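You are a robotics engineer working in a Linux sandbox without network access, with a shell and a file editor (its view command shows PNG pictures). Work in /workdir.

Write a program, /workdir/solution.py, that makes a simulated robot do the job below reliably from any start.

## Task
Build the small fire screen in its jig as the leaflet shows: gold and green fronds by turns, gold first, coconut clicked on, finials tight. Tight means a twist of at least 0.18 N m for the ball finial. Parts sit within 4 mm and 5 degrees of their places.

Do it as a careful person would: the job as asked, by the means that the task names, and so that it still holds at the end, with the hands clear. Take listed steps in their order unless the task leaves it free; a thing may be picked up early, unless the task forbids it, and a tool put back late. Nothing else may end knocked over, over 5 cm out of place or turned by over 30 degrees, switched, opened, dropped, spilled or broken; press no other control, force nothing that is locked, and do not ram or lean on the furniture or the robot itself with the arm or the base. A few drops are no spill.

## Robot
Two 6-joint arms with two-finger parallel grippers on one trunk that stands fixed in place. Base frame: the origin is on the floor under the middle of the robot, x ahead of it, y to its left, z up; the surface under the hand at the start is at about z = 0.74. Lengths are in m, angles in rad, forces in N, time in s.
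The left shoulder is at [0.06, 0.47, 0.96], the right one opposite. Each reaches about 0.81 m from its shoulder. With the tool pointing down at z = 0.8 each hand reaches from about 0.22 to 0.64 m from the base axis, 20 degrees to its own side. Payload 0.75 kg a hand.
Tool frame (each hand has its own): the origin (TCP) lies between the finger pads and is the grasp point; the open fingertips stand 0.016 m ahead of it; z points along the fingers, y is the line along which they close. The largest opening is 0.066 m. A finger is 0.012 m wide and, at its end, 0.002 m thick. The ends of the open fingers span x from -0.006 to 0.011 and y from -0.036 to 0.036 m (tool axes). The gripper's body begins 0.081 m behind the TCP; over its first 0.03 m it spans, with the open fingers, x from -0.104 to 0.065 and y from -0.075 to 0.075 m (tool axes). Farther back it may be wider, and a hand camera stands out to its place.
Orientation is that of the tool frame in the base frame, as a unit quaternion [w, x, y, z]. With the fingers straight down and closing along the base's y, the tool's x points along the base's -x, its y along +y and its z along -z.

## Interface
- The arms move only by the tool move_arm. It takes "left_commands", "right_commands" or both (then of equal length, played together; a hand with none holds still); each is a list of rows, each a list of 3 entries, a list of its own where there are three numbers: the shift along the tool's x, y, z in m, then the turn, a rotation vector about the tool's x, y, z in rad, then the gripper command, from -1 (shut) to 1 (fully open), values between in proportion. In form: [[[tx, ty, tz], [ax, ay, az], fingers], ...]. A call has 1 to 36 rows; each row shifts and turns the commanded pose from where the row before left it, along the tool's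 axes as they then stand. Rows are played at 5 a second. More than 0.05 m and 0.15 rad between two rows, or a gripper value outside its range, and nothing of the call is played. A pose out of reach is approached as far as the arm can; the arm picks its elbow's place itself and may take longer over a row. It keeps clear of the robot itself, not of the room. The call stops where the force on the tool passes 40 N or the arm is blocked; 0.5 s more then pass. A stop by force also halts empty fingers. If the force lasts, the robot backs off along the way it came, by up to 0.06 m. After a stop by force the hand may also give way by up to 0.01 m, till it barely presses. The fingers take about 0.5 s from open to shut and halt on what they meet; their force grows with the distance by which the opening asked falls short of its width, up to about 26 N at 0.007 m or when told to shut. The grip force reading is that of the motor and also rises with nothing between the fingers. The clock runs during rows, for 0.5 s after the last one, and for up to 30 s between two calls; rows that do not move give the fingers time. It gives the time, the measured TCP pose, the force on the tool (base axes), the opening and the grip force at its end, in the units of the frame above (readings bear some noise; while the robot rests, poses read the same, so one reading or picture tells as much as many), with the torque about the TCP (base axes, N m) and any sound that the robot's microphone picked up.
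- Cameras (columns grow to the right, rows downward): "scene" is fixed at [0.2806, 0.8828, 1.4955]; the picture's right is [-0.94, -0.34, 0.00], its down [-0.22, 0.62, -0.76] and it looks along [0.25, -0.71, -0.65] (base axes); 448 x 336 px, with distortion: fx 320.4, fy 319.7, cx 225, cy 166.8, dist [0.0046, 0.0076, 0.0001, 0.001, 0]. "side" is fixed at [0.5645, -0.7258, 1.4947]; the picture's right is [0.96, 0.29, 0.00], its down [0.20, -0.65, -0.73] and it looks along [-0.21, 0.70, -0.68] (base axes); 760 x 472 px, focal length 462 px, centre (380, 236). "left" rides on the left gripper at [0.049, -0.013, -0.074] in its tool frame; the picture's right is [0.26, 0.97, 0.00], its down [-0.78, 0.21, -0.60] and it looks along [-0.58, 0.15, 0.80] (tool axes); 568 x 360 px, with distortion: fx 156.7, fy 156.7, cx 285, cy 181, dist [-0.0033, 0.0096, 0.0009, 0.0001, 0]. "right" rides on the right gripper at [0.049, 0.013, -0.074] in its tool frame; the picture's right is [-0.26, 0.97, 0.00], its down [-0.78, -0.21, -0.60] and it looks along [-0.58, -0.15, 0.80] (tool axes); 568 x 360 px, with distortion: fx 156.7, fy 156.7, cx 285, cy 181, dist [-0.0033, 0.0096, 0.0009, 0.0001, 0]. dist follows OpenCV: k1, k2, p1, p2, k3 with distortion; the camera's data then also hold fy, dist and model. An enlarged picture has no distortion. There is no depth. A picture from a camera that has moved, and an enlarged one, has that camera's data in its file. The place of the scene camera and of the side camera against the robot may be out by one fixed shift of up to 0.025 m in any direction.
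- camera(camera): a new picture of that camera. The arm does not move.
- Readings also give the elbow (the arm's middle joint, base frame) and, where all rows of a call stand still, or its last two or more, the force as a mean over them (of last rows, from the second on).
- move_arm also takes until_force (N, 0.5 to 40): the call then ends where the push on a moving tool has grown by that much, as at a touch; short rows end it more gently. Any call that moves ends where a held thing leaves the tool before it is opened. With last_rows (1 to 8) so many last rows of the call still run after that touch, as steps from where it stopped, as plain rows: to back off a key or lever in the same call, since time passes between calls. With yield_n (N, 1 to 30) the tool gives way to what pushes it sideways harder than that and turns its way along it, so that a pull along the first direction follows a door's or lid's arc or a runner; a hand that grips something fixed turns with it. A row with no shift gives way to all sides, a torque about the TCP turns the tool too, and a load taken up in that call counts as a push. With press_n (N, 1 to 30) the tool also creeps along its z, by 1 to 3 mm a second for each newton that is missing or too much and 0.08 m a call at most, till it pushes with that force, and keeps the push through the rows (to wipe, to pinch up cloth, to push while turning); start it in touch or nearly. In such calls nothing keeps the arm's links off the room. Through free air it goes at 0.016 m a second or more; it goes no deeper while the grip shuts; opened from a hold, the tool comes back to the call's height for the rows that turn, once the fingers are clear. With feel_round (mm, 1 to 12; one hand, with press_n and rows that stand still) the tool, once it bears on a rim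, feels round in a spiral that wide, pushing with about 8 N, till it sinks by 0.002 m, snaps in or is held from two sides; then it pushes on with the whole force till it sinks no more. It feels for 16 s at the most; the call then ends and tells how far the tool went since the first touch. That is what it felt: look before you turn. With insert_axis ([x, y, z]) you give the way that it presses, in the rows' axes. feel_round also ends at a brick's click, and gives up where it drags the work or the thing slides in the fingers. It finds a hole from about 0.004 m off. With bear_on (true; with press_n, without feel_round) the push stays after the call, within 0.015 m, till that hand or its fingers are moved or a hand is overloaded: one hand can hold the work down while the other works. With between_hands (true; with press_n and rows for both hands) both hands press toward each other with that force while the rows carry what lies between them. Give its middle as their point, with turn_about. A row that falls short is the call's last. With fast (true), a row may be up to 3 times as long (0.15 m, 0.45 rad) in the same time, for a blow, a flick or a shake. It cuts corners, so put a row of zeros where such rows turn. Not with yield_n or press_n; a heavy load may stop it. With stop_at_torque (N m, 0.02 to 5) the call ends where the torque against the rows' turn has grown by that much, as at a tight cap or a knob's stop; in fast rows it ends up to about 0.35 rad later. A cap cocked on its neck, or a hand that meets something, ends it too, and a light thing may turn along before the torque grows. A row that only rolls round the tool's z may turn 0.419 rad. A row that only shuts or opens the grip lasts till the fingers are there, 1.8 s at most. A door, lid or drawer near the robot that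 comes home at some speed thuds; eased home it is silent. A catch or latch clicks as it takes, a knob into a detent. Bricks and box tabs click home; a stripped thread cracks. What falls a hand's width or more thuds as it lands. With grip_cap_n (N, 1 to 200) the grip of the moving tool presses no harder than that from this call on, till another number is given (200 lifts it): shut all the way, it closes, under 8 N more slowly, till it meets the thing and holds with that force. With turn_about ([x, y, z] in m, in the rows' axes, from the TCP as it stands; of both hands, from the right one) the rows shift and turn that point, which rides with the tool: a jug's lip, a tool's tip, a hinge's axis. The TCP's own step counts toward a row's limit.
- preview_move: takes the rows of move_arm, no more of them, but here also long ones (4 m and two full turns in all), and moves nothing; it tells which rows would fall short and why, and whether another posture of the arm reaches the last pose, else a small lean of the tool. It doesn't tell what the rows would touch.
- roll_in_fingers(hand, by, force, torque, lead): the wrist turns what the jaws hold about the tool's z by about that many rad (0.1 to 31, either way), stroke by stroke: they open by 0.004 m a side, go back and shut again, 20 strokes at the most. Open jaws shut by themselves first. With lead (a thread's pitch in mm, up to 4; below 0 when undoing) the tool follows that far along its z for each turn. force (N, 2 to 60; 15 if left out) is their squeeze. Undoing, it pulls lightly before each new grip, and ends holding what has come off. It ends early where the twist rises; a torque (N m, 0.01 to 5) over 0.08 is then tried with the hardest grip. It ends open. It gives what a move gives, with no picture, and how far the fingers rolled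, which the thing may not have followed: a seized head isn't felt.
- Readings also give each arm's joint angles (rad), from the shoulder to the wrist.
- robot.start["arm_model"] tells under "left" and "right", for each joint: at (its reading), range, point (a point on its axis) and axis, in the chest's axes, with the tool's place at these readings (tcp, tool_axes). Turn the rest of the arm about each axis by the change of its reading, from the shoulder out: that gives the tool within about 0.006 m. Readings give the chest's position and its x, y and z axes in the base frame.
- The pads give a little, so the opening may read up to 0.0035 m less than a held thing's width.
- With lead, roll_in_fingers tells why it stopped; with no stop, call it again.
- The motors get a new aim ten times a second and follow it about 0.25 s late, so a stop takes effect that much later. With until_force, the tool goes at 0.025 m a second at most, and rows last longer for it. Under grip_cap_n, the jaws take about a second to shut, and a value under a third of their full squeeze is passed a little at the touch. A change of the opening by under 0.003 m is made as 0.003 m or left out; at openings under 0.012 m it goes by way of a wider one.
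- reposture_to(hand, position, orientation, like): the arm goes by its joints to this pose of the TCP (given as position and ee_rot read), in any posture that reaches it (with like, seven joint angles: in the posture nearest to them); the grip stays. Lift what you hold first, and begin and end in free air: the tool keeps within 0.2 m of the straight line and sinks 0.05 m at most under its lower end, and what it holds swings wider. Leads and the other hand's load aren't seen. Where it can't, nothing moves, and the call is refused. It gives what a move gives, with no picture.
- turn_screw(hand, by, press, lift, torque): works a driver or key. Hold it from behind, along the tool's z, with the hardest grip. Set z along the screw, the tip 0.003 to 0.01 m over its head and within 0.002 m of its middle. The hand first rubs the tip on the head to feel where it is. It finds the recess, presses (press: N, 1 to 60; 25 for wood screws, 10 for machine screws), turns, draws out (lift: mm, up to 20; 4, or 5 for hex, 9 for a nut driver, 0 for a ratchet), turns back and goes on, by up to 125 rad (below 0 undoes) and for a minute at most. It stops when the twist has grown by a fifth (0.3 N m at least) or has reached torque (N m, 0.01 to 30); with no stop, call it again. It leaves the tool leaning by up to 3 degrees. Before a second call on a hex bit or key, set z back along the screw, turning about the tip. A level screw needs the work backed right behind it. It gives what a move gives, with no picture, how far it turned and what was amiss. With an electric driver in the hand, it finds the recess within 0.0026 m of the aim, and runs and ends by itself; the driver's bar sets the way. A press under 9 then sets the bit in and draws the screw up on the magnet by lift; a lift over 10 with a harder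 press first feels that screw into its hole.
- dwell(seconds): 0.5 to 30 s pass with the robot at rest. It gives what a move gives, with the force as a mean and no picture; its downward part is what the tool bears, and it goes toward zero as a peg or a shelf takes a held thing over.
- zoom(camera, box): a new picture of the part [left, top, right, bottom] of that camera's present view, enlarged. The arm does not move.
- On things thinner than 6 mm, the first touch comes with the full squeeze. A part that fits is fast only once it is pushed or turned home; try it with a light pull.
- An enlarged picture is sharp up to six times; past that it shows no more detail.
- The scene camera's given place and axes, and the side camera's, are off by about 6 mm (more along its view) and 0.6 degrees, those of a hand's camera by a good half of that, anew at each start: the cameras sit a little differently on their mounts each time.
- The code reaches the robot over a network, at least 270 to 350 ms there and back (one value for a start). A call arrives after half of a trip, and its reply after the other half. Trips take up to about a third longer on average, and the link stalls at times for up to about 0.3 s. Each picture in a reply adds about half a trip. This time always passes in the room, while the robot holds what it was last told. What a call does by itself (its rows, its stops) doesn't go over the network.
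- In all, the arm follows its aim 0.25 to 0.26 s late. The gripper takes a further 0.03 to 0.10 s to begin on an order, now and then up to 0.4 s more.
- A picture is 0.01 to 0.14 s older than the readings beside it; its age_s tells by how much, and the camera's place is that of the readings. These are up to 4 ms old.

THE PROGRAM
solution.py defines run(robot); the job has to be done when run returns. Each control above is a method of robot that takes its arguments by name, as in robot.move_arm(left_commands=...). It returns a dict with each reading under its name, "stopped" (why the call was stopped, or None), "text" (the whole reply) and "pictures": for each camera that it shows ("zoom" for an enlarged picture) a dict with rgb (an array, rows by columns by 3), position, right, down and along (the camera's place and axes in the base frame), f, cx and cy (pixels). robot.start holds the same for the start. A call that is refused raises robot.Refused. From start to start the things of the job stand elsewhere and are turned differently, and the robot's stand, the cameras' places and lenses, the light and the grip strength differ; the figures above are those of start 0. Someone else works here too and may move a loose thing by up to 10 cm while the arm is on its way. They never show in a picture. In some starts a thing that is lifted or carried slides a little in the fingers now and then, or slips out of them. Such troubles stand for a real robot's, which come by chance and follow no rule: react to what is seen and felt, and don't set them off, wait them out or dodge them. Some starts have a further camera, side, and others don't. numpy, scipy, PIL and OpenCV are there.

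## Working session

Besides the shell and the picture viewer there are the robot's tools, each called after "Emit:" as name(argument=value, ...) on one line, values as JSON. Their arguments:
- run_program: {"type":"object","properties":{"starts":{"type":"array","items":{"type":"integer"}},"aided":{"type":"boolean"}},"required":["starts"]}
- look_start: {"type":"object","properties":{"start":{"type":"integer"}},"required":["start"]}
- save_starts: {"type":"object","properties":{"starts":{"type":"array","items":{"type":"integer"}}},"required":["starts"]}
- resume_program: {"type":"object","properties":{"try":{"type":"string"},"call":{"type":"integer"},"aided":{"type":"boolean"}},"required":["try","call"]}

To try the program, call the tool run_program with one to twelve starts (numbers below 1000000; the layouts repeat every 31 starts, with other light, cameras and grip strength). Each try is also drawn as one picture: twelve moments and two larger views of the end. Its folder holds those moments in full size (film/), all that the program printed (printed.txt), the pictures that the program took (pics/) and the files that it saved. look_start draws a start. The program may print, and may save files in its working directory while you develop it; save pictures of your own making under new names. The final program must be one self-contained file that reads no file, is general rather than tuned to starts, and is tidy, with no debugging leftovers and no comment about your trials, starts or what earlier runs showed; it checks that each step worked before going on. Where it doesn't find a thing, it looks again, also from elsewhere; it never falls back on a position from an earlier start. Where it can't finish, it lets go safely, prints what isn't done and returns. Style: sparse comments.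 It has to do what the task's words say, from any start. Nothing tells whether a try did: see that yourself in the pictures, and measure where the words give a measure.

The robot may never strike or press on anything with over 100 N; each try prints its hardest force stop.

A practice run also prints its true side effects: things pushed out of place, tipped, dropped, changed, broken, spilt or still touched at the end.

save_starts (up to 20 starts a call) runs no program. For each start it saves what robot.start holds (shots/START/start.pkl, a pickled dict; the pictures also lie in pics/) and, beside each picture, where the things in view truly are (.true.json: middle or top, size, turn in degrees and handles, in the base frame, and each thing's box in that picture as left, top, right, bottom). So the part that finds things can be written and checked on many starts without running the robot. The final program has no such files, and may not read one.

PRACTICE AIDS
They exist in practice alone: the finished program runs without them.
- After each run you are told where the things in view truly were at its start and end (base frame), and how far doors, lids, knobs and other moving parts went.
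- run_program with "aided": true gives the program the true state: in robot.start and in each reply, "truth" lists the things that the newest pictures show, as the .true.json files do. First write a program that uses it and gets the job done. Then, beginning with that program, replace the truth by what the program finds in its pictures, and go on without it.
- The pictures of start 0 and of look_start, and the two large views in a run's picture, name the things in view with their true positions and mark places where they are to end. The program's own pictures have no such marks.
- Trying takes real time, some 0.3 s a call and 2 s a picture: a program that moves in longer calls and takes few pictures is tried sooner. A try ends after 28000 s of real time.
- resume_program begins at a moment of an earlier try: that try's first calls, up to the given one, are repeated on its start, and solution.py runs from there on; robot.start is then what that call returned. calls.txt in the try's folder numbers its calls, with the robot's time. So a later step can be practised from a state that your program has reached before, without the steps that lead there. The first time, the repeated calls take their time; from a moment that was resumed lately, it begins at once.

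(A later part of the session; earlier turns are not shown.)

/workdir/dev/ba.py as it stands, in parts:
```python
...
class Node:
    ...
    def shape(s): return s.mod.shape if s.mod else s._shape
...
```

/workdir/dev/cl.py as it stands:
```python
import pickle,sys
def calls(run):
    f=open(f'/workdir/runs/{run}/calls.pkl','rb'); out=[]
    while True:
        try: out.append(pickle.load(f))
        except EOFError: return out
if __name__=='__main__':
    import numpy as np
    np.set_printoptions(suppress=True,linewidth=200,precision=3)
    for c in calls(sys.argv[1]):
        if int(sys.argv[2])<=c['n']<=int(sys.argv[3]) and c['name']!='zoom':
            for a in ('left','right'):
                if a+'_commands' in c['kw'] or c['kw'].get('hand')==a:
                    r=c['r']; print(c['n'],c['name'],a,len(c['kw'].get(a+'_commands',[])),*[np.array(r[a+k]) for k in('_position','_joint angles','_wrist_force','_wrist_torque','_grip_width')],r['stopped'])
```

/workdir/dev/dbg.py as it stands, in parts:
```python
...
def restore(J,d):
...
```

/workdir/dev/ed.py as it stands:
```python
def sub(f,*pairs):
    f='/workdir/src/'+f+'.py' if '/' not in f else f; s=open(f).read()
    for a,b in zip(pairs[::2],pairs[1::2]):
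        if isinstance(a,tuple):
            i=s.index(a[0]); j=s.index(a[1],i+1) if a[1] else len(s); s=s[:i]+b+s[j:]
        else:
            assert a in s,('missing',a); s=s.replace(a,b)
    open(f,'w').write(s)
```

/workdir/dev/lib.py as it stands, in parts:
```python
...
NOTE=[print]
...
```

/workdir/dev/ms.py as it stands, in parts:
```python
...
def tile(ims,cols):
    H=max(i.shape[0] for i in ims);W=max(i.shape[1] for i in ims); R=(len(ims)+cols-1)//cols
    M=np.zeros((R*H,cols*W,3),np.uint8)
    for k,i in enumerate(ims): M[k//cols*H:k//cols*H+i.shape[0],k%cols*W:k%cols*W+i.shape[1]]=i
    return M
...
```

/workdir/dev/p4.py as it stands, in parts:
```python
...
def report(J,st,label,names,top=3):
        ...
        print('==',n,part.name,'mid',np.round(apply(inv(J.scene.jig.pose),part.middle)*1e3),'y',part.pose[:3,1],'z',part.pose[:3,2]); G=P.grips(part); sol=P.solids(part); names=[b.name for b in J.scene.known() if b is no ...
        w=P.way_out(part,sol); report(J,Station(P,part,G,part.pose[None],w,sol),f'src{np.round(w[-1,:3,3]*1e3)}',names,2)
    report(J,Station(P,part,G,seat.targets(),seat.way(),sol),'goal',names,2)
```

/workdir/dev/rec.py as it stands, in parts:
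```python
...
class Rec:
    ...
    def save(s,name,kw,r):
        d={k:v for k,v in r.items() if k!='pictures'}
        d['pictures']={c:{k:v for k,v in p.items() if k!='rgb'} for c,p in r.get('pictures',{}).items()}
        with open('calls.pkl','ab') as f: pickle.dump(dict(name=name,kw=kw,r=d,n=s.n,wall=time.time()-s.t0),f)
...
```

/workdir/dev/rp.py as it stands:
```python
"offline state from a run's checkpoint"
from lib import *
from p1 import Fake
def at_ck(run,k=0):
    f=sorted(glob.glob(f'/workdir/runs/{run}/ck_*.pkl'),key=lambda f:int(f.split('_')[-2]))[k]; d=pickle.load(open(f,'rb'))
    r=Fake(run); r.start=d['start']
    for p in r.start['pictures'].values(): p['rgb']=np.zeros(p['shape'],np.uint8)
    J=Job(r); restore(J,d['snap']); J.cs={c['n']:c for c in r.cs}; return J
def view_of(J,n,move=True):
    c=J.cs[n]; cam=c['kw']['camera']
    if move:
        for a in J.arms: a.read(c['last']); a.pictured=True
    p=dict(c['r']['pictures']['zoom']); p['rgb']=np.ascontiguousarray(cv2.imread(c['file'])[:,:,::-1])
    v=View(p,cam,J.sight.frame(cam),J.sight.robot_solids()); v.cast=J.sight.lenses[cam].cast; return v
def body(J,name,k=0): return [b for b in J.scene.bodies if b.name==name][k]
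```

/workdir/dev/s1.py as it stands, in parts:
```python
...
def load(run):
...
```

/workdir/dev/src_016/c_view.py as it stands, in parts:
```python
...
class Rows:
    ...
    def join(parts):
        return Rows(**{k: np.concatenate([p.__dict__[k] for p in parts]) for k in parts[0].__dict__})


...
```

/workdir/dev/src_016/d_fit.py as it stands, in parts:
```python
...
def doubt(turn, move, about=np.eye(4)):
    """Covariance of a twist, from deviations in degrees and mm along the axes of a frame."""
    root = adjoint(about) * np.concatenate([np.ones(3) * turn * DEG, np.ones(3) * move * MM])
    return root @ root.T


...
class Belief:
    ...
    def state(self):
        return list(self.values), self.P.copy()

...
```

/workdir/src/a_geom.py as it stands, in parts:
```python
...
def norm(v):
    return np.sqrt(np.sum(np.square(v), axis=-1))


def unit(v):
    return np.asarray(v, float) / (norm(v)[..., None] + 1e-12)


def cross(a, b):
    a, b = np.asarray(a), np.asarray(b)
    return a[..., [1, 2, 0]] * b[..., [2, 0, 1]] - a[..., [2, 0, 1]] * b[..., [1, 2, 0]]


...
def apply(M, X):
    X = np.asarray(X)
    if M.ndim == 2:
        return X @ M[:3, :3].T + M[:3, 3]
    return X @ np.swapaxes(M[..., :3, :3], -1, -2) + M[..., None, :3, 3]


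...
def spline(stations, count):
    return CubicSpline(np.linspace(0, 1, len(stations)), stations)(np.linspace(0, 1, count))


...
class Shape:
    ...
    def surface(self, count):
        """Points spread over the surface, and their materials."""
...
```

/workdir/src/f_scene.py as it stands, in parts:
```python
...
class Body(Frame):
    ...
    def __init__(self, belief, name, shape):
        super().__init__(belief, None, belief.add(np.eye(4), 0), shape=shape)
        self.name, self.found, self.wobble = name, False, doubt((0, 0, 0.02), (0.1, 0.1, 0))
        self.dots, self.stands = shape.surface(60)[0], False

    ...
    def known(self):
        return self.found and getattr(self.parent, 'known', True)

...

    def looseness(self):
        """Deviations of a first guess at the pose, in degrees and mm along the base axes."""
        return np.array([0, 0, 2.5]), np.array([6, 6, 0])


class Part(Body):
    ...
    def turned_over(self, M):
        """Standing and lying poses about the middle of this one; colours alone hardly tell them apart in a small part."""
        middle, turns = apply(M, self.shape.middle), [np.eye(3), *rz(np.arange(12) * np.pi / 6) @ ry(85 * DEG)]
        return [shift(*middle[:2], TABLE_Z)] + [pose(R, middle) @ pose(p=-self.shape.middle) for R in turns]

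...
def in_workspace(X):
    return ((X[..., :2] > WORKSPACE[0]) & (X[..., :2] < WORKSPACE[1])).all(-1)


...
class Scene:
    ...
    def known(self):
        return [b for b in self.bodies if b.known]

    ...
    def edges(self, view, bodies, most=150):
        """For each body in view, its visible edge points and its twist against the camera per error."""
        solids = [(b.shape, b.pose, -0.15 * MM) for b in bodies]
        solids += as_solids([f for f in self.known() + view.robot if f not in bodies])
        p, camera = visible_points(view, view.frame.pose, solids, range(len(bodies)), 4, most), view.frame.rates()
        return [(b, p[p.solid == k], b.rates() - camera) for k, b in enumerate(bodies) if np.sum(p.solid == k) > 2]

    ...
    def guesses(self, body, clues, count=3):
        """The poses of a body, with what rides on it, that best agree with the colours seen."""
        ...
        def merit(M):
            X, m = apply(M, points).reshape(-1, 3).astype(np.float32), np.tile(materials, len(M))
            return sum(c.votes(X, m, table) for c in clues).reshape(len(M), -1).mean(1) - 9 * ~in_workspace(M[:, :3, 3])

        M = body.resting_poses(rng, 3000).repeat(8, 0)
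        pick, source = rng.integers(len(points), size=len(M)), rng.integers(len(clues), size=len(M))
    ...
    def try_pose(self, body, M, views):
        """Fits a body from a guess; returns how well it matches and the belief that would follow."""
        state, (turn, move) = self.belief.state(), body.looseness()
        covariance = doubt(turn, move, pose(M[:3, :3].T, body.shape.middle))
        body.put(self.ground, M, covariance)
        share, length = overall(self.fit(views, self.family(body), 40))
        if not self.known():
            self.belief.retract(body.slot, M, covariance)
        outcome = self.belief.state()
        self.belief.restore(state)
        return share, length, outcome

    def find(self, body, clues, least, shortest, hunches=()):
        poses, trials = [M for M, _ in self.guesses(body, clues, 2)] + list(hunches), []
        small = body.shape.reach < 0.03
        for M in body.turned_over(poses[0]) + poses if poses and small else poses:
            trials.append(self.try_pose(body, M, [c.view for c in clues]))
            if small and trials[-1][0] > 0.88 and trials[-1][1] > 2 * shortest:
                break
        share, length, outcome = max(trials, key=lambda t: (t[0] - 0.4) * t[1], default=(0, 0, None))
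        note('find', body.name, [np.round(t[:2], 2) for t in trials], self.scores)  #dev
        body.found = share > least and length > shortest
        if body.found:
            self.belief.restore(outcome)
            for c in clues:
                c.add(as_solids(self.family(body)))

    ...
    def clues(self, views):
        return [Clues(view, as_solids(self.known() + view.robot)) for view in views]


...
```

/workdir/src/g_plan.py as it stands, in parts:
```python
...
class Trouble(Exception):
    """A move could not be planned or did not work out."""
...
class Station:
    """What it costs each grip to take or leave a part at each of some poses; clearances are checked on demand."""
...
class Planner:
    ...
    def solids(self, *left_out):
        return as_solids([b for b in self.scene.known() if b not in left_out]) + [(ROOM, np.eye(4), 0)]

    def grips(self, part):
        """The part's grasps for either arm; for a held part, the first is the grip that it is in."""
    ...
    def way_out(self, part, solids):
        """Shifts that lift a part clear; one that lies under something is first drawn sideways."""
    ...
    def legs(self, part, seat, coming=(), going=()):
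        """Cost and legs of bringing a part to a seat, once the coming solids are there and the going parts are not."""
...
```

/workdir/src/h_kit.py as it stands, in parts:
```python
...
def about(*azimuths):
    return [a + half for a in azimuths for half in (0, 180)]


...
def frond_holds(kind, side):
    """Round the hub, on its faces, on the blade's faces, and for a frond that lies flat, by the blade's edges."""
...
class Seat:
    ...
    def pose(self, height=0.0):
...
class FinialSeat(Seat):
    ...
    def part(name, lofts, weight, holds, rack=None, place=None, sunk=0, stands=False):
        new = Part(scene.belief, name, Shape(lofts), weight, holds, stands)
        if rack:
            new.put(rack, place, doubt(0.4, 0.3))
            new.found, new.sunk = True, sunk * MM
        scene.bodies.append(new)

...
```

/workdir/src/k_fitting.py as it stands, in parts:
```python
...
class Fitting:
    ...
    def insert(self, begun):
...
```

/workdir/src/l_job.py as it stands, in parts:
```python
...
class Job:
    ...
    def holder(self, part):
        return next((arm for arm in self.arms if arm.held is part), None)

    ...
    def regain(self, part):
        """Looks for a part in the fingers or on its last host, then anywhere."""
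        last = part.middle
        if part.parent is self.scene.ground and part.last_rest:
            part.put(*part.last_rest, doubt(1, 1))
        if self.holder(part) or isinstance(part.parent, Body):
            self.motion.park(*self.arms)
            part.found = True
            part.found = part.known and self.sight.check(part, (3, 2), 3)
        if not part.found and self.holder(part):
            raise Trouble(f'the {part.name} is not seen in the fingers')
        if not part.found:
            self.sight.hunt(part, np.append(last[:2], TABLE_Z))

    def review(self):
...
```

View /workdir/v/a.png

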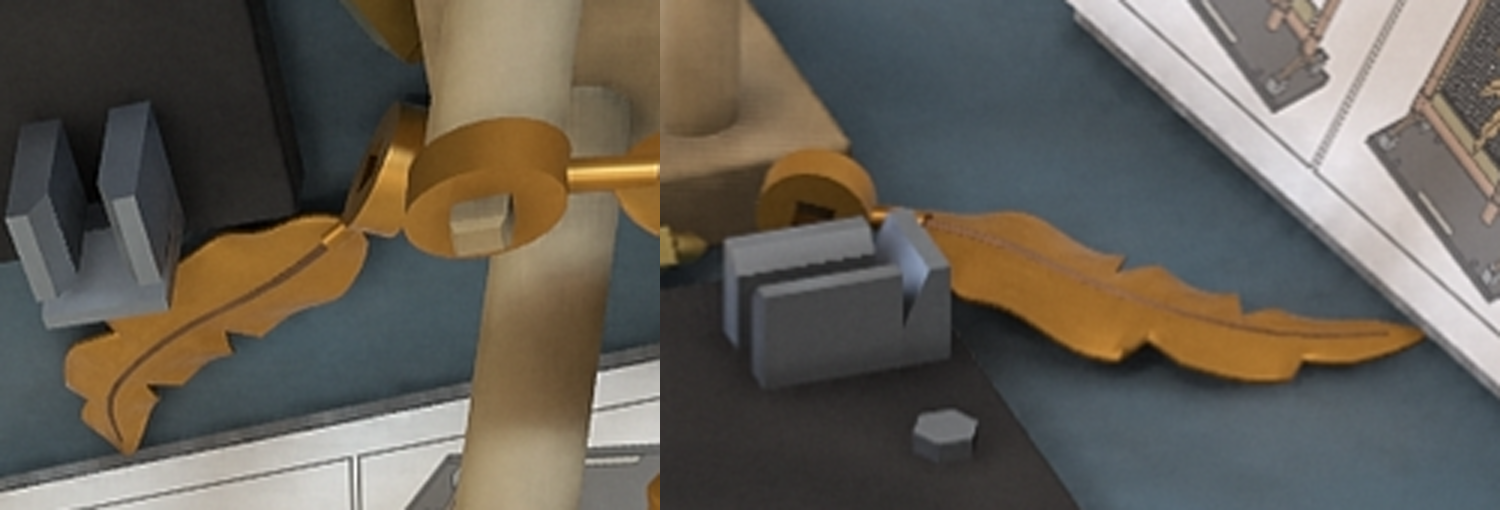

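```bash
cd /workdir/dev; cat > fe.py <<'EOF'
"refind recorded lying parts: fe.py name"
from p4 import *
from rp import *
import re
NOTE[0]=lambda *a:0; tot=[]; t0=time.time()
for f in sorted(glob.glob(f'/workdir/runs/{sys.argv[2] if len(sys.argv)>2 else "01[5-9]"}_*/log.txt')):
    run=f.split('/')[-2]; ks=sorted(int(g.split('_')[-2]) for g in glob.glob(f'/workdir/runs/{run}/ck_*')); done=[]
    for l in open(f):
        m=re.match(r'\[(\d+) .*\] find ([a-z ]+) \[',l)
        if not m or sys.argv[1] not in m[2]: continue
        n=int(m[1]); J=at_ck(run,max(0,np.searchsorted(ks,n)-1)); S=J.scene; b=body(J,m[2])
        tr=[np.array(t['centre']) for k in range(n-2,n+1) for t in J.cs[k]['r'].get('truth') or [] if t['name'].startswith(m[2])]
        g=np.array(eval(l[l.index('[(') :])[0][1])*1e-3 if '[(' in l else None
        if not tr or g is None or norm(tr[-1]-g)>.09 or any(norm(tr[-1]-d)<.003 for d in done): continue
        done.append(tr[-1]); calls=[k for k in range(n-2,n+1) if 'file' in J.cs[k]]
        for a in J.arms: a.held=None
        b.found=False; b.put(S.ground,np.eye(4),0); V=[view_of(J,k) for k in calls]; st=S.belief.state(); out=[]
        for k in range(4):
            b.found=False; S.belief.restore(st); S.find(b,S.clues(V),.65,150)
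            e=norm(b.middle-tr[-1])*1e3 if b.found else 99; tot.append(e)
            out.append(f'{e:.0f}/{S.fit(V,[b],shrink=.1)[b][0]:.2f}/{apply(b.pose,b.shape.corners)[:,2].min()*1e3-740:.0f}' if b.found else '-')
        print(run,n,m[2],(tr[-1]*1e3).round(),' '.join(out),flush=True)
tot=np.array(tot); print('good',np.mean(tot<6),'wrong',np.mean((tot>=6)&(tot<99)),'time',time.time()-t0)
EOF
python fe.py frond
```

```text
015_start44 545 rising green frond [375. -95. 742.] 5/0.73/-1 6/0.73/2 6/0.72/2 5/0.72/-1
015_start45 313 arching gold frond [575. 345. 802.] - - - -
015_start48 366 arching green frond [ 591. -139.  757.] - - - -
016_start48 283 arching gold frond [596. 350. 758.] 6/0.78/10 6/0.77/10 6/0.78/10 -
016_start54 601 upright green frond [ 368. -158.  830.] 77/0.77/20 - - -
016_start55 379 rising gold frond [484. 461. 769.] 12/0.88/19 12/0.87/19 13/0.86/19 12/0.85/20
016_start55 417 rising gold frond [518. 473. 760.] 12/0.89/17 11/0.89/17 11/0.87/17 11/0.89/17
016_start55 434 rising gold frond [665. 355. 742.] 11/0.84/-1 11/0.84/-1 11/0.84/-1 11/0.85/-1
016_start56 21 rising gold frond [703. 281. 742.] 12/0.71/-5 - - 6/0.91/-0
016_start57 381 rising gold frond [572. -48. 761.] - - - -
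016_start59 406 rising gold frond [414. -30. 769.] 5/0.82/17 4/0.83/16 4/0.84/16 4/0.83/16
016_start59 487 rising green frond [ 357. -314.  742.] 6/0.89/2 6/0.89/2 6/0.90/1 6/0.90/2
016_start59 694 upright gold frond [392. 382. 822.] - - - -
016_start59 799 upright gold frond [382. 433. 782.] - - - -
016_start60 429 rising green frond [383. -59. 760.] 10/0.89/18 9/0.88/18 - 10/0.88/18
016_start60 443 rising green frond [ 358. -226.  755.] 9/0.87/-0 9/0.85/-0 9/0.86/-0 10/0.89/-1
016_start61 414 rising green frond [388. -94. 742.] 5/0.83/1 4/0.84/1 4/0.84/1 4/0.83/1
016_start61 502 upright gold frond [366. 364. 816.] - - - -
016_start72 21 rising gold frond [664. 387. 768.] 4/0.86/15 4/0.84/15 5/0.85/15 4/0.86/15
good 0.2236842105263158 wrong 0.3684210526315789 time 97.02013039588928
```

```bash
cd /workdir/dev; cat > t.py <<'EOF'
from p4 import *
from rp import *
O={}
for run in('016_start58','016_start63','016_start61'):
  J=at_ck(run,0)
  for n in range(1,19):
    for t in J.cs[n]['r'].get('truth') or []:
        if 'frond' in t['name']:
            nm=t['name'][:t['name'].index('frond')+5]; O.setdefault(nm,[]).append(apply(inv(body(J,nm).pose),t['centre']))
O={k:np.median(v,0) for k,v in O.items()}; pickle.dump(O,open('off.pkl','wb')); print({k:(v*1e3).round() for k,v in O.items()})
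EOF
python t.py; python - <<'EOF'
import sys; sys.path.insert(0,'/workdir/dev')
from ed import sub
sub('/workdir/dev/fe.py',"e=norm(b.middle-tr[-1])","e=norm(apply(b.pose,O.get(b.name,b.shape.middle))-tr[-1])","NOTE[0]=","O=pickle.load(open('off.pkl','rb')); NOTE[0]=","if not tr or g","if not tr or tr[-1][2]>.78 or g","tot<6","tot<4","tot>=6","tot>=4")
sub('f_scene',"""            X, m = apply(M, points).reshape(-1, 3).astype(np.float32), np.tile(materials, len(M))
            return sum(c.votes(X, m, table) for c in clues).reshape(len(M), -1).mean(1) - 9 * ~in_workspace(M[:, :3, 3])
""","""            X, m = apply(M, points).reshape(-1, 3).astype(np.float32), np.tile(materials, len(M))
            votes = sum(c.votes(X, m, table) for c in clues).reshape(len(M), -1).mean(1)
            return votes - 50 * body.sinking(M) - 9 * ~in_workspace(M[:, :3, 3])
""","""    def looseness(self):
        \"\"\"Dev""","""    def sinking(self, M):
        \"\"\"How deep these poses would put the body into the table.\"\"\"
        return np.maximum(TABLE_Z - 2 * MM - M[..., 2, 3] - (M[..., 2, :3] @ self.hull.T).min(-1), 0)

    def looseness(self):
        \"\"\"Dev""",
"self.dots, self.stands = shape.surface(60)[0], False","self.dots, self.hull = shape.surface(60)[0], shape.corners[ConvexHull(shape.corners).vertices]",
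"""        outcome = self.belief.state()
        self.belief.restore(state)
        return share, length, outcome""","""        outcome = share - 20 * body.sinking(body.pose), length, self.belief.state()
        self.belief.restore(state)
        return outcome""",
("        poses, trials = [M for","        share, length, outcome = max"),'''        small, count = body.shape.reach < 0.03, 6 if isinstance(body, Part) else 2
        poses, trials = [M for M, _ in self.guesses(body, clues, count)] + list(hunches), []
        for M in body.turned_over(poses[0]) + poses[:2] if poses and small else poses:
            trials.append(self.try_pose(body, M, [c.view for c in clues]))
            if trials[-1][0] > 0.86 and trials[-1][1] > 2 * shortest:
                break
''')
sub('l_job',"""        if not part.found and self.holder(part):
            raise Trouble(f'the {part.name} is not seen in the fingers')
""","""        if not part.found and self.holder(part):
            raise Trouble(f'the {part.name} is not seen in the fingers')
        if not part.found and part.parent in self.sight.doubted:
            raise Trouble(f'the {part.parent.name} has been shifted')
""")
EOF
python fe.py frond
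```

```text
{'drooping gold frond': array([ -5.,  22., -34.]), 'arching gold frond': array([ -2.,  45., -12.]), 'rising gold frond': array([-5., 48., 18.]), 'upright gold frond': array([-2., 29., 39.]), 'drooping green frond': array([ -6., -29., -34.]), 'arching green frond': array([ -3., -52., -11.]), 'rising green frond': array([ -5., -54.,  18.]), 'upright green frond': array([ -1., -35.,  39.])}
015_start44 545 rising green frond [375. -95. 742.] 4/0.72/-2 4/0.72/-0 5/0.73/2 4/0.72/-0
015_start48 366 arching green frond [ 591. -139.  757.] - 9/0.87/11 10/0.81/15 9/0.86/11
016_start48 283 arching gold frond [596. 350. 758.] - 8/0.80/10 - 8/0.78/10
016_start55 379 rising gold frond [484. 461. 769.] 12/0.88/19 12/0.86/19 - 12/0.87/19
016_start55 417 rising gold frond [518. 473. 760.] 11/0.89/17 11/0.89/17 11/0.89/17 11/0.89/17
016_start55 434 rising gold frond [665. 355. 742.] 12/0.84/-1 12/0.82/-1 13/0.83/-1 12/0.84/-1
016_start56 21 rising gold frond [703. 281. 742.] 8/0.90/-0 7/0.89/0 8/0.89/-0 8/0.89/-0
016_start57 381 rising gold frond [572. -48. 761.] 10/0.72/7 - - -
016_start59 406 rising gold frond [414. -30. 769.] 4/0.82/17 - 4/0.83/17 4/0.82/16
016_start59 487 rising green frond [ 357. -314.  742.] 6/0.88/2 6/0.90/2 6/0.89/-1 6/0.88/2
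016_start60 429 rising green frond [383. -59. 760.] - 13/0.86/18 13/0.86/18 13/0.89/18
016_start60 443 rising green frond [ 358. -226.  755.] 14/0.87/-0 14/0.86/-0 14/0.87/-0 14/0.86/-0
016_start61 414 rising green frond [388. -94. 742.] 4/0.83/1 5/0.85/2 4/0.83/1 4/0.85/1
016_start72 21 rising gold frond [664. 387. 768.] 8/0.86/15 9/0.86/15 8/0.84/15 8/0.87/15
good 0.10714285714285714 wrong 0.7321428571428571 time 100.08215045928955
```

```bash
cd /workdir/dev; cat > t.py <<'EOF'
from p4 import *
from rp import *
J=at_ck('016_start56',0); S=J.scene; b=body(J,'rising gold frond'); NOTE[0]=print
V=[view_of(J,n) for n in (22,23,24)]; b.found=False
while not b.found: S.find(b,S.clues(V),.85,150)
M=b.pose; print(M[:3]*[1,1,1,1e3]); np.save('m56.npy',M)
for k in (0,-1):
    J=at_ck('016_start56',k); P=J.planner; part=body(J,'rising gold frond'); part.put(J.scene.ground,M,doubt(1,1))
    for dare in(0,.003):
        P.daring=dare; G=P.grips(part); sol=P.solids(part); names=[b.name for b in J.scene.known() if b is not part]+['room']
        w=P.way_out(part,sol); report(J,Station(P,part,G,part.pose[None],w,sol),f'src{np.round(w[-1,:3,3]*1e3)}',names,3)
        if k: P.legs(part,J.seats[8])
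EOF
python t.py | cut -c1-330
```

```text
find rising gold frond [array([   0.43, 1426.18]), array([   0.6, 1374.7]), array([   0.9, 1515.4])] [(1.9, [665, 318, 750]), (1.8, [663, 320, 752]), (1.7, [665, 328, 745]), (1.7, [653, 298, 767]), (1.4, [717, 247, 751]), (1.3, [654, 302, 759])]
[[ -0.1    0.88  -0.47 666.46]
 [  0.2   -0.45  -0.87 326.37]
 [ -0.97  -0.18  -0.14 750.86]]
src[ 0.  0. 70.] L reach 157 ok 0 / 157 {'jig': 92, 'gold rack': 157, 'drooping gold frond': 152, 'arching gold frond': 126, 'trunk': 31, 'room': 85}
src[ 0.  0. 70.] R unreachable
src[ 0.  0. 70.] L reach 157 ok 0 / 157 {'jig': 92, 'gold rack': 157, 'drooping gold frond': 152, 'arching gold frond': 126, 'trunk': 31, 'room': 85}
src[ 0.  0. 70.] R unreachable
src[ 0.  0. 70.] L reach 153 ok 0 / 153 {'jig': 89, 'socketed rail': 56, 'gold rack': 153, 'foot': 59, 'room': 84}
src[ 0.  0. 70.] R unreachable
plan rising gold frond [inf inf] []
src[ 0.  0. 70.] L reach 153 ok 0 / 153 {'jig': 89, 'socketed rail': 56, 'gold rack': 153, 'foot': 59, 'room': 84}
src[ 0.  0. 70.] R unreachable
plan rising gold frond [inf inf] []
```

```bash
cd /workdir/dev; cat mc.py; python - <<'EOF'
import sys; sys.path.insert(0,'/workdir/dev')
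from ed import sub
sub('h_kit',("def frond_holds","def upright_holds"),'''def frond_holds(kind, side):
    """Round the hub, on its faces or the blade's; a frond that lies flat also aslant or by the blade's edges."""
    stations, slants = spline(FROND_RIBS[kind], 9), np.array([0, 18, -18, 36, -36]) * DEG
    rib = stations[:, :3] * (1, side, 1)
    holds = [Hold(at(z=HUB - 1.2), 20.8, about(*range(50, 131, 10)), (10,))]
    holds += [Hold(at(z=HUB / 2, R=rx(np.pi / 2 + a)), HUB * np.cos(a) + 20.8 * np.sin(abs(a)), (0, 180), (8, 13), 2 + 25 * abs(a), a == 0)
              for a in slants]
    for k in range(1, 7):
        along = unit(rib[k + 1] - rib[k - 1])
        across = unit(cross(EX, along))
        frame = at(*rib[k], np.column_stack([across, cross(along, across), along]))
        if k < 6:
            holds.append(Hold(frame, 5, (0, 180), (6,), 4 + 0.6 * k))
        holds += [Hold(frame @ pose(ry(a)), 2 * stations[k, 3] / np.cos(a) + 14 * np.tan(abs(a)) + 3, (90, 270), (11.5, 14),
                       20 + 15 * abs(a) + 2 * abs(k - 3), False) for a in slants]
    return holds


''')
EOF
cat > t.py <<'EOF'
from p4 import *
from rp import *
NOTE[0]=print
for run,k in (('016_start56',8),('016_start57',8),('015_start48',7)):
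    J=at_ck(run,-1); P=J.planner; part=body(J,J.seats[k].name)
    if '56' in run: part.put(J.scene.ground,np.load('m56.npy'),doubt(1,1))
    print(run,part.pose[:3,3],part.pose[:3,0],part.pose[:3,1])
    for dare in(0,.003):
        P.daring=dare; G=P.grips(part); sol=P.solids(part); names=[b.name for b in J.scene.known() if b is not part]+['room']
        w=P.way_out(part,sol); report(J,Station(P,part,G,part.pose[None],w,sol),f'src{np.round(w[-1,:3,3]*1e3)}',names,3)
        P.legs(part,J.seats[k])
EOF
python t.py | cut -c1-300
```

```text
"graspability of fallen fronds"
from p4 import *
NOTE[0]=lambda *a:0
def fall(J,part,rng,r=.09):
    home=part.middle; sol=J.planner.solids(part)[:-1]; X0=part.shape.surface(400)[0]
    while 1:
        M=part.resting_poses(rng,1)[0]
        if part.cocks and abs(M[2,0])<.75: continue
        M[:2,3]=home[:2]+rng.normal(size=2)*r/2-M[:2,:3]@part.shape.middle; M[2,3]=TABLE_Z-(M[2,:3]@part.shape.corners.T).min()
        c=gap(sol,apply(M,X0)+np.outer(np.arange(20)*MM,EZ)[:,None],0,.002)
        if (c>-.2*MM).any(): return shift(z=np.argmax(c>-.2*MM)*MM)@M
if __name__=='__main__':
  rng=np.random.default_rng(1); C=Counter()
  for n in sys.argv[1:]:
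    out=[]
    for k in range(4,12):
        J=prep(n,k); seat=J.seats[k]; part=J.loose(seat.name)[0]; P=J.planner; Ms=[fall(J,part,rng) for _ in range(4)]; s=''
        for M in Ms:
            part.put(J.scene.ground,M,doubt(1,1)); r='.'
            for P.daring in (0,.003):
                src=P.source(part,P.solids(part)); g=src.variety(20,True)
                if len(g): w=src.grips.width[g[0]]; r='b' if w<.006 else 'f' if w<.009 else 'h' if abs(w-.0208)<1e-5 else 'e'; r=r.upper() if P.daring else r; break
            s+=r; C[r]+=1
        out.append(s)
    print(n,J.scene.jig.pose[:2,3],*out,flush=True)
  print(C)
016_start56 [0.67 0.33 0.75] [-0.1   0.2  -0.97] [ 0.88 -0.45 -0.18]
src[ 0.  0. 70.] L reach 624 ok 0 / 624 {'rail rack': 3, 'jig': 101, 'socketed rail': 120, 'gold rack': 300, 'upright gold frond': 2, 'foot': 151, 'room': 128}
src[ 0.  0. 70.] R unreachable
plan rising gold frond [inf inf] []
src[ 0.  0. 70.] L reach 624 ok 2 / 624 | 31.7 at [-12  76  28] z [ 0.5  -0.17 -0.85] lee 0.06 | 32.3 at [-12  76  28] z [ 0.54 -0.2  -0.82] lee 0.10 {'rail rack': 3, 'jig': 101, 'socketed rail': 120, 'gold rack': 300, 'upright gold frond': 2, 'foot': 151, 'room': 128}
src[ 0.  0. 70.] R unreachable
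plan rising gold frond [45.65] ['hand over left at [-12, 76, 28] tilt 32>110 lee 0.06 0.48 q4 0.7 1.3', 'fit right at [0, 0, 7] tilt 83>85 lee 0.82 0.08 q4 1.0 1.1']
016_start57 [ 0.58 -0.11  0.76] [ 0.02 -0.03  1.  ] [0.25 0.97 0.02]
src[ 0.  0. 70.] L reach 16 ok 0 / 16 {'jig': 16, 'socketed rail': 16, 'drooping gold frond': 16, 'arching gold frond': 16, 'trunk': 6, 'foot': 1, 'room': 12}
src[ 0.  0. 70.] R reach 651 ok 0 / 651 {'rail rack': 1, 'jig': 228, 'socketed rail': 300, 'green rack': 119, 'drooping green frond': 129, 'arching green frond': 211, 'rising green frond': 100, 'upright green frond': 35, 'drooping gold frond': 22, 'trunk': 161, 'foot': 299, 'room': 43}
plan rising gold frond [inf inf] []
src[ 0.  0. 70.] L reach 16 ok 0 / 16 {'jig': 16, 'socketed rail': 16, 'drooping gold frond': 16, 'arching gold frond': 16, 'trunk': 6, 'foot': 1, 'room': 12}
src[ 0.  0. 70.] R reach 651 ok 0 / 651 {'rail rack': 1, 'jig': 228, 'socketed rail': 300, 'green rack': 119, 'drooping green frond': 129, 'arching green frond': 211, 'rising green frond': 100, 'upright green frond': 35, 'drooping gold frond': 22, 'trunk': 161, 'foot': 299, 'room': 43}
plan rising gold frond [inf inf] []
015_start48 [ 0.59 -0.09  0.76] [ 0.08 -0.06  0.99] [0.06 1.   0.06]
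src[ 0.  0. 70.] L unreachable
src[ 0.  0. 70.] R reach 928 ok 0 / 928 {'jig': 19, 'green rack': 300, 'rising green frond': 15, 'upright green frond': 1, 'foot rack': 7, 'upright': 28, 'room': 16}
plan arching green frond [inf inf] []
src[ 0.  0. 70.] L unreachable
src[ 0.  0. 70.] R reach 928 ok 2 / 928 | 30.1 at [  8 -48   4] z [-0.02  0.35 -0.94] lee 0.09 | 30.2 at [  8 -48   4] z [-0.01  0.4  -0.92] lee 0.12 {'jig': 19, 'green rack': 300, 'rising green frond': 15, 'upright green frond': 1, 'foot rack': 7, 'upright': 28, 'room': 16}
plan arching green frond [37.42] ['hand over right at [8, -48, 4] tilt 17>29 lee 0.09 0.59 q4 1.2 0.9', 'fit left at [0, 0, 7] tilt 76>81 lee 0.79 0.54 q4 1.0 1.1']
```

```bash
cd /workdir/dev; cat > t.py <<'EOF'
from cl import calls
import re,glob
for f in sorted(glob.glob('/workdir/runs/01[56]_*/log.txt')):
    run=f.split('/')[-2]; L=[(int(l[1:].split()[0]),l) for l in open(f) if 'TROUBLE a move was stopped' in l]
    if not L: continue
    C={c['n']:c for c in calls(run)}
    for n,l in L:
        r=C[n]['r']; a='left' if 'left_commands' in C[n]['kw'] else 'right'; w=lambda k:round(C[k]['r'][a+'_grip_width']*1e3,1)
        prev=max(k for k in C if k<n and a+'_grip_width' in C[k]['r']); nxt=min([k for k in C if k>n and a+'_grip_width' in C[k]['r']],default=n)
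        print(run,n,l.split('stopped: ')[1][:34].strip(),w(prev),w(n),w(nxt),'|',r['text'].split('\n')[0][:100])
EOF
python t.py
```

```text
015_start45 266 the arching gold frond slipped out 20.1 0.8 65.7 | time_s: 427.7
015_start46 152 stopped in row 10 (left hand): the 18.6 13.2 12.9 | time_s: 272.1
015_start46 538 stopped in row 4 (left hand): the 33.9 33.0 66.0 | time_s: 875.5
015_start46 746 stopped in row 6 (left hand): the 4.8 4.8 4.8 | time_s: 1251.5
015_start46 856 the plain rail slipped out 21.3 0.0 65.7 | time_s: 1423.9
015_start46 983 the finial slipped out 24.9 0.0 66.0 | time_s: 1649.2
015_start46 1022 the finial slipped out 24.6 0.0 66.0 | time_s: 1711.7
015_start47 213 the trunk slipped out 20.8 0.0 66.0 | time_s: 319.7
015_start48 358 the arching green frond slipped ou 20.4 1.4 66.0 | time_s: 553.1
015_start50 548 the coconut slipped out 19.2 0.0 66.1 | time_s: 795.1
016_start46 348 the rising gold frond slipped out 31.8 65.7 65.7 | time_s: 566.0
016_start48 272 the arching gold frond slipped out 20.4 0.0 66.0 | time_s: 464.6
016_start54 588 stopped in row 4 (right hand): the 18.7 3.9 0.8 | time_s: 1080.6
016_start54 589 the upright green frond slipped ou 3.9 0.8 65.9 | time_s: 1083.3
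016_start54 815 stopped in row 3 (right hand): the 31.2 31.2 65.5 | time_s: 1304.5
016_start55 426 the rising gold frond slipped out 28.6 0.0 65.8 | time_s: 757.2
016_start55 750 the coconut slipped out 20.8 0.0 65.8 | time_s: 1240.6
016_start55 850 the coconut slipped out 20.6 0.0 65.9 | time_s: 1384.8
016_start55 979 the coconut slipped out 20.8 0.0 65.8 | time_s: 1570.5
016_start57 369 the rising gold frond slipped out 28.7 0.0 66.0 | time_s: 645.2
016_start58 55 the trunk slipped out 22.3 0.0 65.9 | time_s: 81.3
016_start58 191 the trunk slipped out 20.9 0.0 65.7 | time_s: 326.3
016_start59 394 the rising gold frond slipped out 31.9 66.1 66.1 | time_s: 609.3
016_start59 477 the rising green frond slipped out 31.6 65.5 65.5 | time_s: 763.7
016_start59 561 the upright gold frond slipped out 16.8 1.4 66.1 | time_s: 929.1
016_start59 721 the upright gold frond slipped out 16.8 2.0 66.1 | time_s: 1064.7
016_start60 170 the trunk slipped out 19.9 0.0 65.9 | time_s: 309.2
016_start60 417 the rising green frond slipped out 31.5 65.5 65.5 | time_s: 741.2
016_start60 435 the rising green frond slipped out 28.1 4.5 65.5 | time_s: 772.6
016_start60 655 the coconut slipped out 20.9 0.0 65.9 | time_s: 1119.5
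016_start60 1714 the plain rail slipped out 20.8 0.0 65.9 | time_s: 2225.6
016_start61 402 the rising green frond slipped out 31.6 65.7 65.7 | time_s: 691.3
016_start61 492 the upright gold frond slipped out 17.1 0.4 65.9 | time_s: 845.5
016_start61 685 the upright gold frond slipped out 17.5 0.0 65.9 | time_s: 1046.2
016_start63 412 the rising green frond slipped out 32.3 66.0 66.0 | time_s: 732.4
016_start72 439 the rising green frond slipped out 32.0 66.0 66.0 | time_s: 762.1
```

```bash
cd /workdir; sed -n 252,290p runs/016_start48/log.txt | grep -v " -- \|travel" | cut -c1-190; echo; sed -n 312,345p runs/016_start72/log.txt | grep -v " -- \|travel"| cut -c1-190; echo; sed -n 386,396p runs/016_start60/log.txt | grep -v " -- "| cut -c1-190;  sed -n 402,412p runs/016_start55/log.txt | grep -v " -- "| cut -c1-190
```

```text
[283 470s c51] find arching gold frond [array([   0.77, 1289.88]), array([   0.42, 1515.99]), array([   0.77, 1295.54])] [(1.6, [588, 311, 768]), (1.6, [607, 392, 748])]
[283 470s c54] plan arching gold frond [inf inf] []
[283 470s c54] TROUBLE no grip brings the arching gold frond to its place
[284 480s c56] plan arching gold frond [inf inf] []
[284 480s c56] TROUBLE no grip brings the arching gold frond to its place
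[284 480s c59] plan arching gold frond [inf inf] []
[284 480s c59] TROUBLE no grip brings the arching gold frond to its place
[284 480s c61] plan arching gold frond [23.] ['hand over left at [8, 48, 4] tilt 45>110 lee 0.25 0.65 q4 1.3 1.1', 'fit right at [0, 0, 7] tilt 34>70 lee 0.63 0.46 q4 1.1 0.7']
[287 493s c62] look arching gold frond ['left', 'scene'] [0.6 0.1 0.5]mm [-0.5 -2.7  0.1]deg arching g:0.80/1267 gold rack:0.97/2275 panel rac:0.99/371 f:0.87/476 f:0.87/456
[288 496s c62]   glide 0.0 [3.6 6.3 3.2]mm [-0.7  0.1  1. ]deg [-5.6  2.3  8.4] [ 0.    0.27 -0.18] 
[289 497s c62]   glide 0.0 [3.3 6.  3.4]mm [-0.2 -0.4  1.1]deg [3.3 2.5 4.4] [-0.07  0.19 -0.09] 
[290 499s c62]   glide 0.0 [3.4 5.8 3.3]mm [-0.4 -0.3  0.6]deg [-3.9  3.8 10.2] [ 0.05  0.11 -0.03] 
[291 500s c62]   glide 0.0 [3.4 5.9 3.2]mm [-0.4 -0.2  0.7]deg [3.4 3.6 9.2] [-0.03  0.27 -0.13] 
[292 501s c62] grip arching gold frond 29.6 30.2
[293 503s c62]   glide 0 [-6.6 -8.5 -8.8]mm [ 0.3  0.9 -1.1]deg [ 4.7  0.6 -2.4] [ 0.01 -0.09  0.05] 
[295 503s c62] look arching gold frond ['left', 'scene'] [ 7.5 -1.  -0.6]mm [ 0.4 -1.1  7. ]deg arching g:0.71/1353 gold rack:0.95/2326 jig:0.85/1762 f:0.93/479 f:0.90/399
[299 516s c62] look arching gold frond ['left', 'right'] [-1.7 -4.1  1.3]mm [ 2.1  0.4 -2.6]deg arching g:0.56/2080 green rac:0.92/803 f:0.70/352 f:0.86/458 f:1.00/172 f:0.98/200
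[300 516s c62] look arching gold frond ['left', 'right', 'scene'] [-2.6 -4.6  4.2]mm [ 2.4  0.5 -1.1]deg arching g:0.66/2625 green rac:0.91/810 rail rack:1.00/164 f:0.72/376 f:0.84/461 f:0.8
[300 516s c63] look arching gold frond ['left', 'right', 'scene'] [-2.1 -8.8  7.2]mm [ 3.8  2.6 -0.7]deg arching g:0.83/2601 green rac:0.93/809 rail rack:1.00/157 f:0.72/364 f:0.84/459 f:0.8
[300 516s c63] TROUBLE the arching gold frond has moved
[301 519s c64] plan arching gold frond [6.35] ['hand over left at [14, 62, -2] tilt 110>110 lee 0.59 0.59 q4 1.2 1.2', 'fit right at [0, 0, 7] tilt 31>76 lee 0.66 0.45 q4 1.2 0.7']
[305 524s c65] look arching gold frond ['left', 'right'] [ 0.   0.6 -0.1]mm [ 0.3  0.3 -0.6]deg arching g:0.80/1958 green rac:0.92/517 rail rack:0.99/539 f:0.70/391 f:0.89/420 f:0.89/148 f:0
[306 527s c65]   glide 0.0 [-1.   0.3 -0.7]mm [-0.   0.1 -0.2]deg [-0.3  0.7  2. ] [-0.11  0.06 -0.01] 
[307 528s c65] grip arching gold frond 19.7 20.8
[309 532s c65]   glide 0.0 [-5.  -2.4 -3.8]mm [ 0.1  0.5 -0.6]deg [ 3.2 -4.  -1.9] [0.07 0.06 0.12] 
[314 542s c65] look arching gold frond ['right', 'left', 'side'] [ 1.  -0.5  0.6]mm [ 1.4 -1.6  0.5]deg arching g:0.91/1833 trunk:0.87/845 socketed :0.80/1509 foot:0.81/453 jig:0.88/1237 f:0
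[315 545s c65]   glide 0.0 [-1.3  0.8 -1.4]mm [ 0.2  0.1 -0.1]deg [ 0.1 -0.8  0.1] [ 0.04 -0.01  0.03] 
[317 545s c65] look arching gold frond ['right', 'left'] [0.2 0.  0. ]mm [ 0.1 -0.2  0.3]deg arching g:0.91/1521 trunk:0.93/591 socketed :0.59/126 foot:0.75/19 jig:0.78/253 f:0.92/431 f:0.95

[330 535s c55]   glide 0.0 [0.  0.3 0.1]mm [ 0.  -0.2  0.1]deg [ 6.  -2.8 -2. ] [-0.01 -0.01  0.12] 
[332 535s c56] look arching green frond ['left', 'scene'] [-0.4  0.8  2.6]mm [5.  3.9 0.4]deg arching g:0.79/1327 trunk:0.81/964 socketed :0.70/1017 foot:0.89/209 jig:0.97/1551 f:0.94/192 f:
[332 535s c56]   misfit [2.09 0.61 6.7 ] [-0.4  0.5  2.1]mm [5.2 4.1 1.1]deg
[333 537s c56] ===== arching green frond call 333
[333 537s c59] plan rising gold frond [inf inf] []
[333 537s c59] TROUBLE no grip brings the rising gold frond to its place
[333 537s c63] plan rising gold frond [inf inf] []
[333 537s c63] TROUBLE no grip brings the rising gold frond to its place
[333 537s c66] plan rising gold frond [inf inf] []
[333 537s c66] TROUBLE no grip brings the rising gold frond to its place
[333 537s c68] plan rising gold frond [26.49] ['hand over left at [0, 0, 4] tilt 7>64 lee 0.30 0.68 q4 1.2 0.9', 'fit right at [-7, 42, 16] tilt 93>101 lee 0.54 0.11 q4 0.9 0.9']
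[336 556s c68] look rising gold frond ['left', 'scene'] [ 1.   0.3 -0.3]mm [ 1.1 -0.3 -0.9]deg rising go:0.85/1043 gold rack:0.93/1940 panel rac:1.00/114 f:0.99/475 f:0.92/448
[337 560s c68]   glide 0.0 [ 4.2 -2.2  8.5]mm [-0.4 -0.9 -0.1]deg [ 1.7 -0.3  9.8] [-0.24  0.5   0.06] 
[338 561s c68]   glide 0.0 [ 4.3 -2.2  8.4]mm [-0.3 -0.9 -0.1]deg [ 1.  -0.6 10.8] [-0.29  0.52  0.07] 
[339 562s c68]   glide 0.0 [ 6.1 -1.9  7.2]mm [-0.5 -1.5  0.1]deg [ 3.8 -0.7 12.6] [-0.36  0.5   0.15] 
[340 563s c68]   glide 0.0 [ 5.1 -1.5  7.1]mm [-0.4 -1.3  0.5]deg [10.5 -2.7 15. ] [-0.52  0.74  0.28] 
[341 565s c68] grip rising gold frond 7.0 8.0
[342 566s c69]   glide 0 [ -6.1   3.3 -12. ]mm [ 0.6  1.9 -0.1]deg [-0.3  0.4 -2.2] [-0.1  -0.06 -0.01] 
[344 566s c69] look rising gold frond ['scene', 'right'] [-1.9  1.6 -0.6]mm [ 2.  -1.7 -1.8]deg rising go:0.82/426 gold rack:0.93/1976 panel rac:0.94/422 f:0.67/24 f:0.44/36
[348 580s c69] look rising gold frond ['right', 'side'] [-0.   0.3  1.2]mm [-1.4  0.2  0.6]deg rising go:0.81/1866 rail rack:1.00/727 gold rack:0.00/20 f:0.96/193 f:0.87/173 f:0.98/504 f:0.8
[349 583s c69]   glide 0.0 [-0.6 -1.2  0.3]mm [-0.1  0.   0. ]deg [-1.7 -4.4  1.7] [0.1  0.01 0.03] 
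[350 585s c69] grip rising gold frond 0.0 28.8
[352 588s c69]   glide 0.0 [-0.5 -0.9  0.3]mm [ 0.2 -0.1  0. ]deg [ 2.2  4.3 -1.9] [-0.05  0.02 -0.09] 
[352 588s c69] TROUBLE the fingers missed the rising gold frond
[352 588s c72] plan rising gold frond [20.53] ['hand over left at [6, 6, 4] tilt 64>64 lee 0.68 0.68 q4 0.9 0.9', 'fit right at [-9, 53, 22] tilt 76>105 lee 0.47 0.20 q4 0.7 0.8']

[421 746s c70] look rising green frond ['side', 'scene', 'left'] [ 0.4 -0.3  4.6]mm [-0.1 -5.1  2.7]deg rising gr:0.08/1922 green rac:0.92/3794
[422 746s c70] look rising green frond ['side', 'scene', 'left', 'right'] [ 0.1 -4.1 -0.6]mm [-1.  -1.   0.5]deg rising gr:0.03/2537 green rac:0.93/5307
[422 746s c71] look rising green frond ['side', 'scene', 'left', 'right'] [ 1.3  6.3 -7.4]mm [14.3 27.2  2.7]deg rising gr:0.05/2318 green rac:0.94/5366
[429 746s c72] find rising green frond [array([   0.87, 2224.98]), array([   0.45, 2098.16]), array([   0.88, 2222.6 ])] [(2.2, [355, -93, 771]), (1.9, [414, -19, 764])]
[429 746s c78] plan rising green frond [16.07 18.8 ] ['fit right at [-7, -42, 16] tilt 9>100 lee 0.39 0.38 q4 1.1 -1.4']
[430 766s c79] travel right 3 22 [-2.1  1.2  0.5]mm [ 0.   0.3 -0. ]deg [ 0.98  0.76  1.21 -0.16  1.21 -0.09]
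[432 766s c79] look rising green frond ['right', 'left'] [-0.2  0.7  0.9]mm [ 0.3  1.1 -0.7]deg rising gr:0.85/1703 rail rack:0.97/1825 jig:0.88/1490 f:0.84/524 f:0.89/408
[433 769s c79]   glide 0.0 [-1.3  0.1  0.6]mm [ 0.2 -0.  -0.3]deg [-0.5 -0.8  1.6] [-0.04  0.02 -0.02] 
[434 770s c79] grip rising green frond 28.1 28.8
[435 773s c79] TROUBLE a move was stopped: the rising green frond slipped out
[417 719s c92] find rising gold frond [array([   0.87, 2113.45]), array([   0.88, 2101.27]), array([   0.9 , 2098.89])] [(2.2, [533, 437, 778]), (2.2, [541, 440, 764])]
[417 719s c99] plan rising gold frond [16.15 25.14] ['fit left at [-7, 42, 16] tilt 4>95 lee 0.58 0.42 q4 0.9 1.3']
[418 739s c99] travel left 2 24 [-0.8 -0.1  0.7]mm [ 0.  -0.1 -0.2]deg [ 0.04  0.55  1.58 -0.08  1.03 -1.73]
[420 739s c99] look rising gold frond ['left', 'right'] [-0.2 -0.9  0.7]mm [ 0.3 -0.6 -1.2]deg rising go:0.79/1355 gold rack:0.90/1878 panel rac:0.97/385 f:1.00/248 f:0.98/352
[421 742s c99]   glide 0.0 [-0.2  0.3 -0.2]mm [ 0.2 -0.1 -0.1]deg [ 0.9 -0.3  2. ] [ 0.01  0.1  -0.03] 
[422 744s c99] grip rising gold frond 28.6 28.8
[423 747s c99]   glide 0 [-0.5  1.1 -1. ]mm [-0.1 -0.1 -0.2]deg [-0.3 -0.5 -3.3] [-0.02 -0.1   0.  ] 
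[425 747s c99] look rising gold frond ['left', 'side'] [-0.1 -0.9  0.9]mm [ 0.3 -0.6 -0.8]deg rising go:0.83/1334 gold rack:0.92/3134 panel rac:0.90/1235 f:0.94/488 f:0.94/432
[426 757s c99] STOP move_arm stopped in row 36 (left hand): the held thing left the tool; the commanded pose is now the measured one
[426 757s c99] TROUBLE a move was stopped: the rising gold frond slipped out
```

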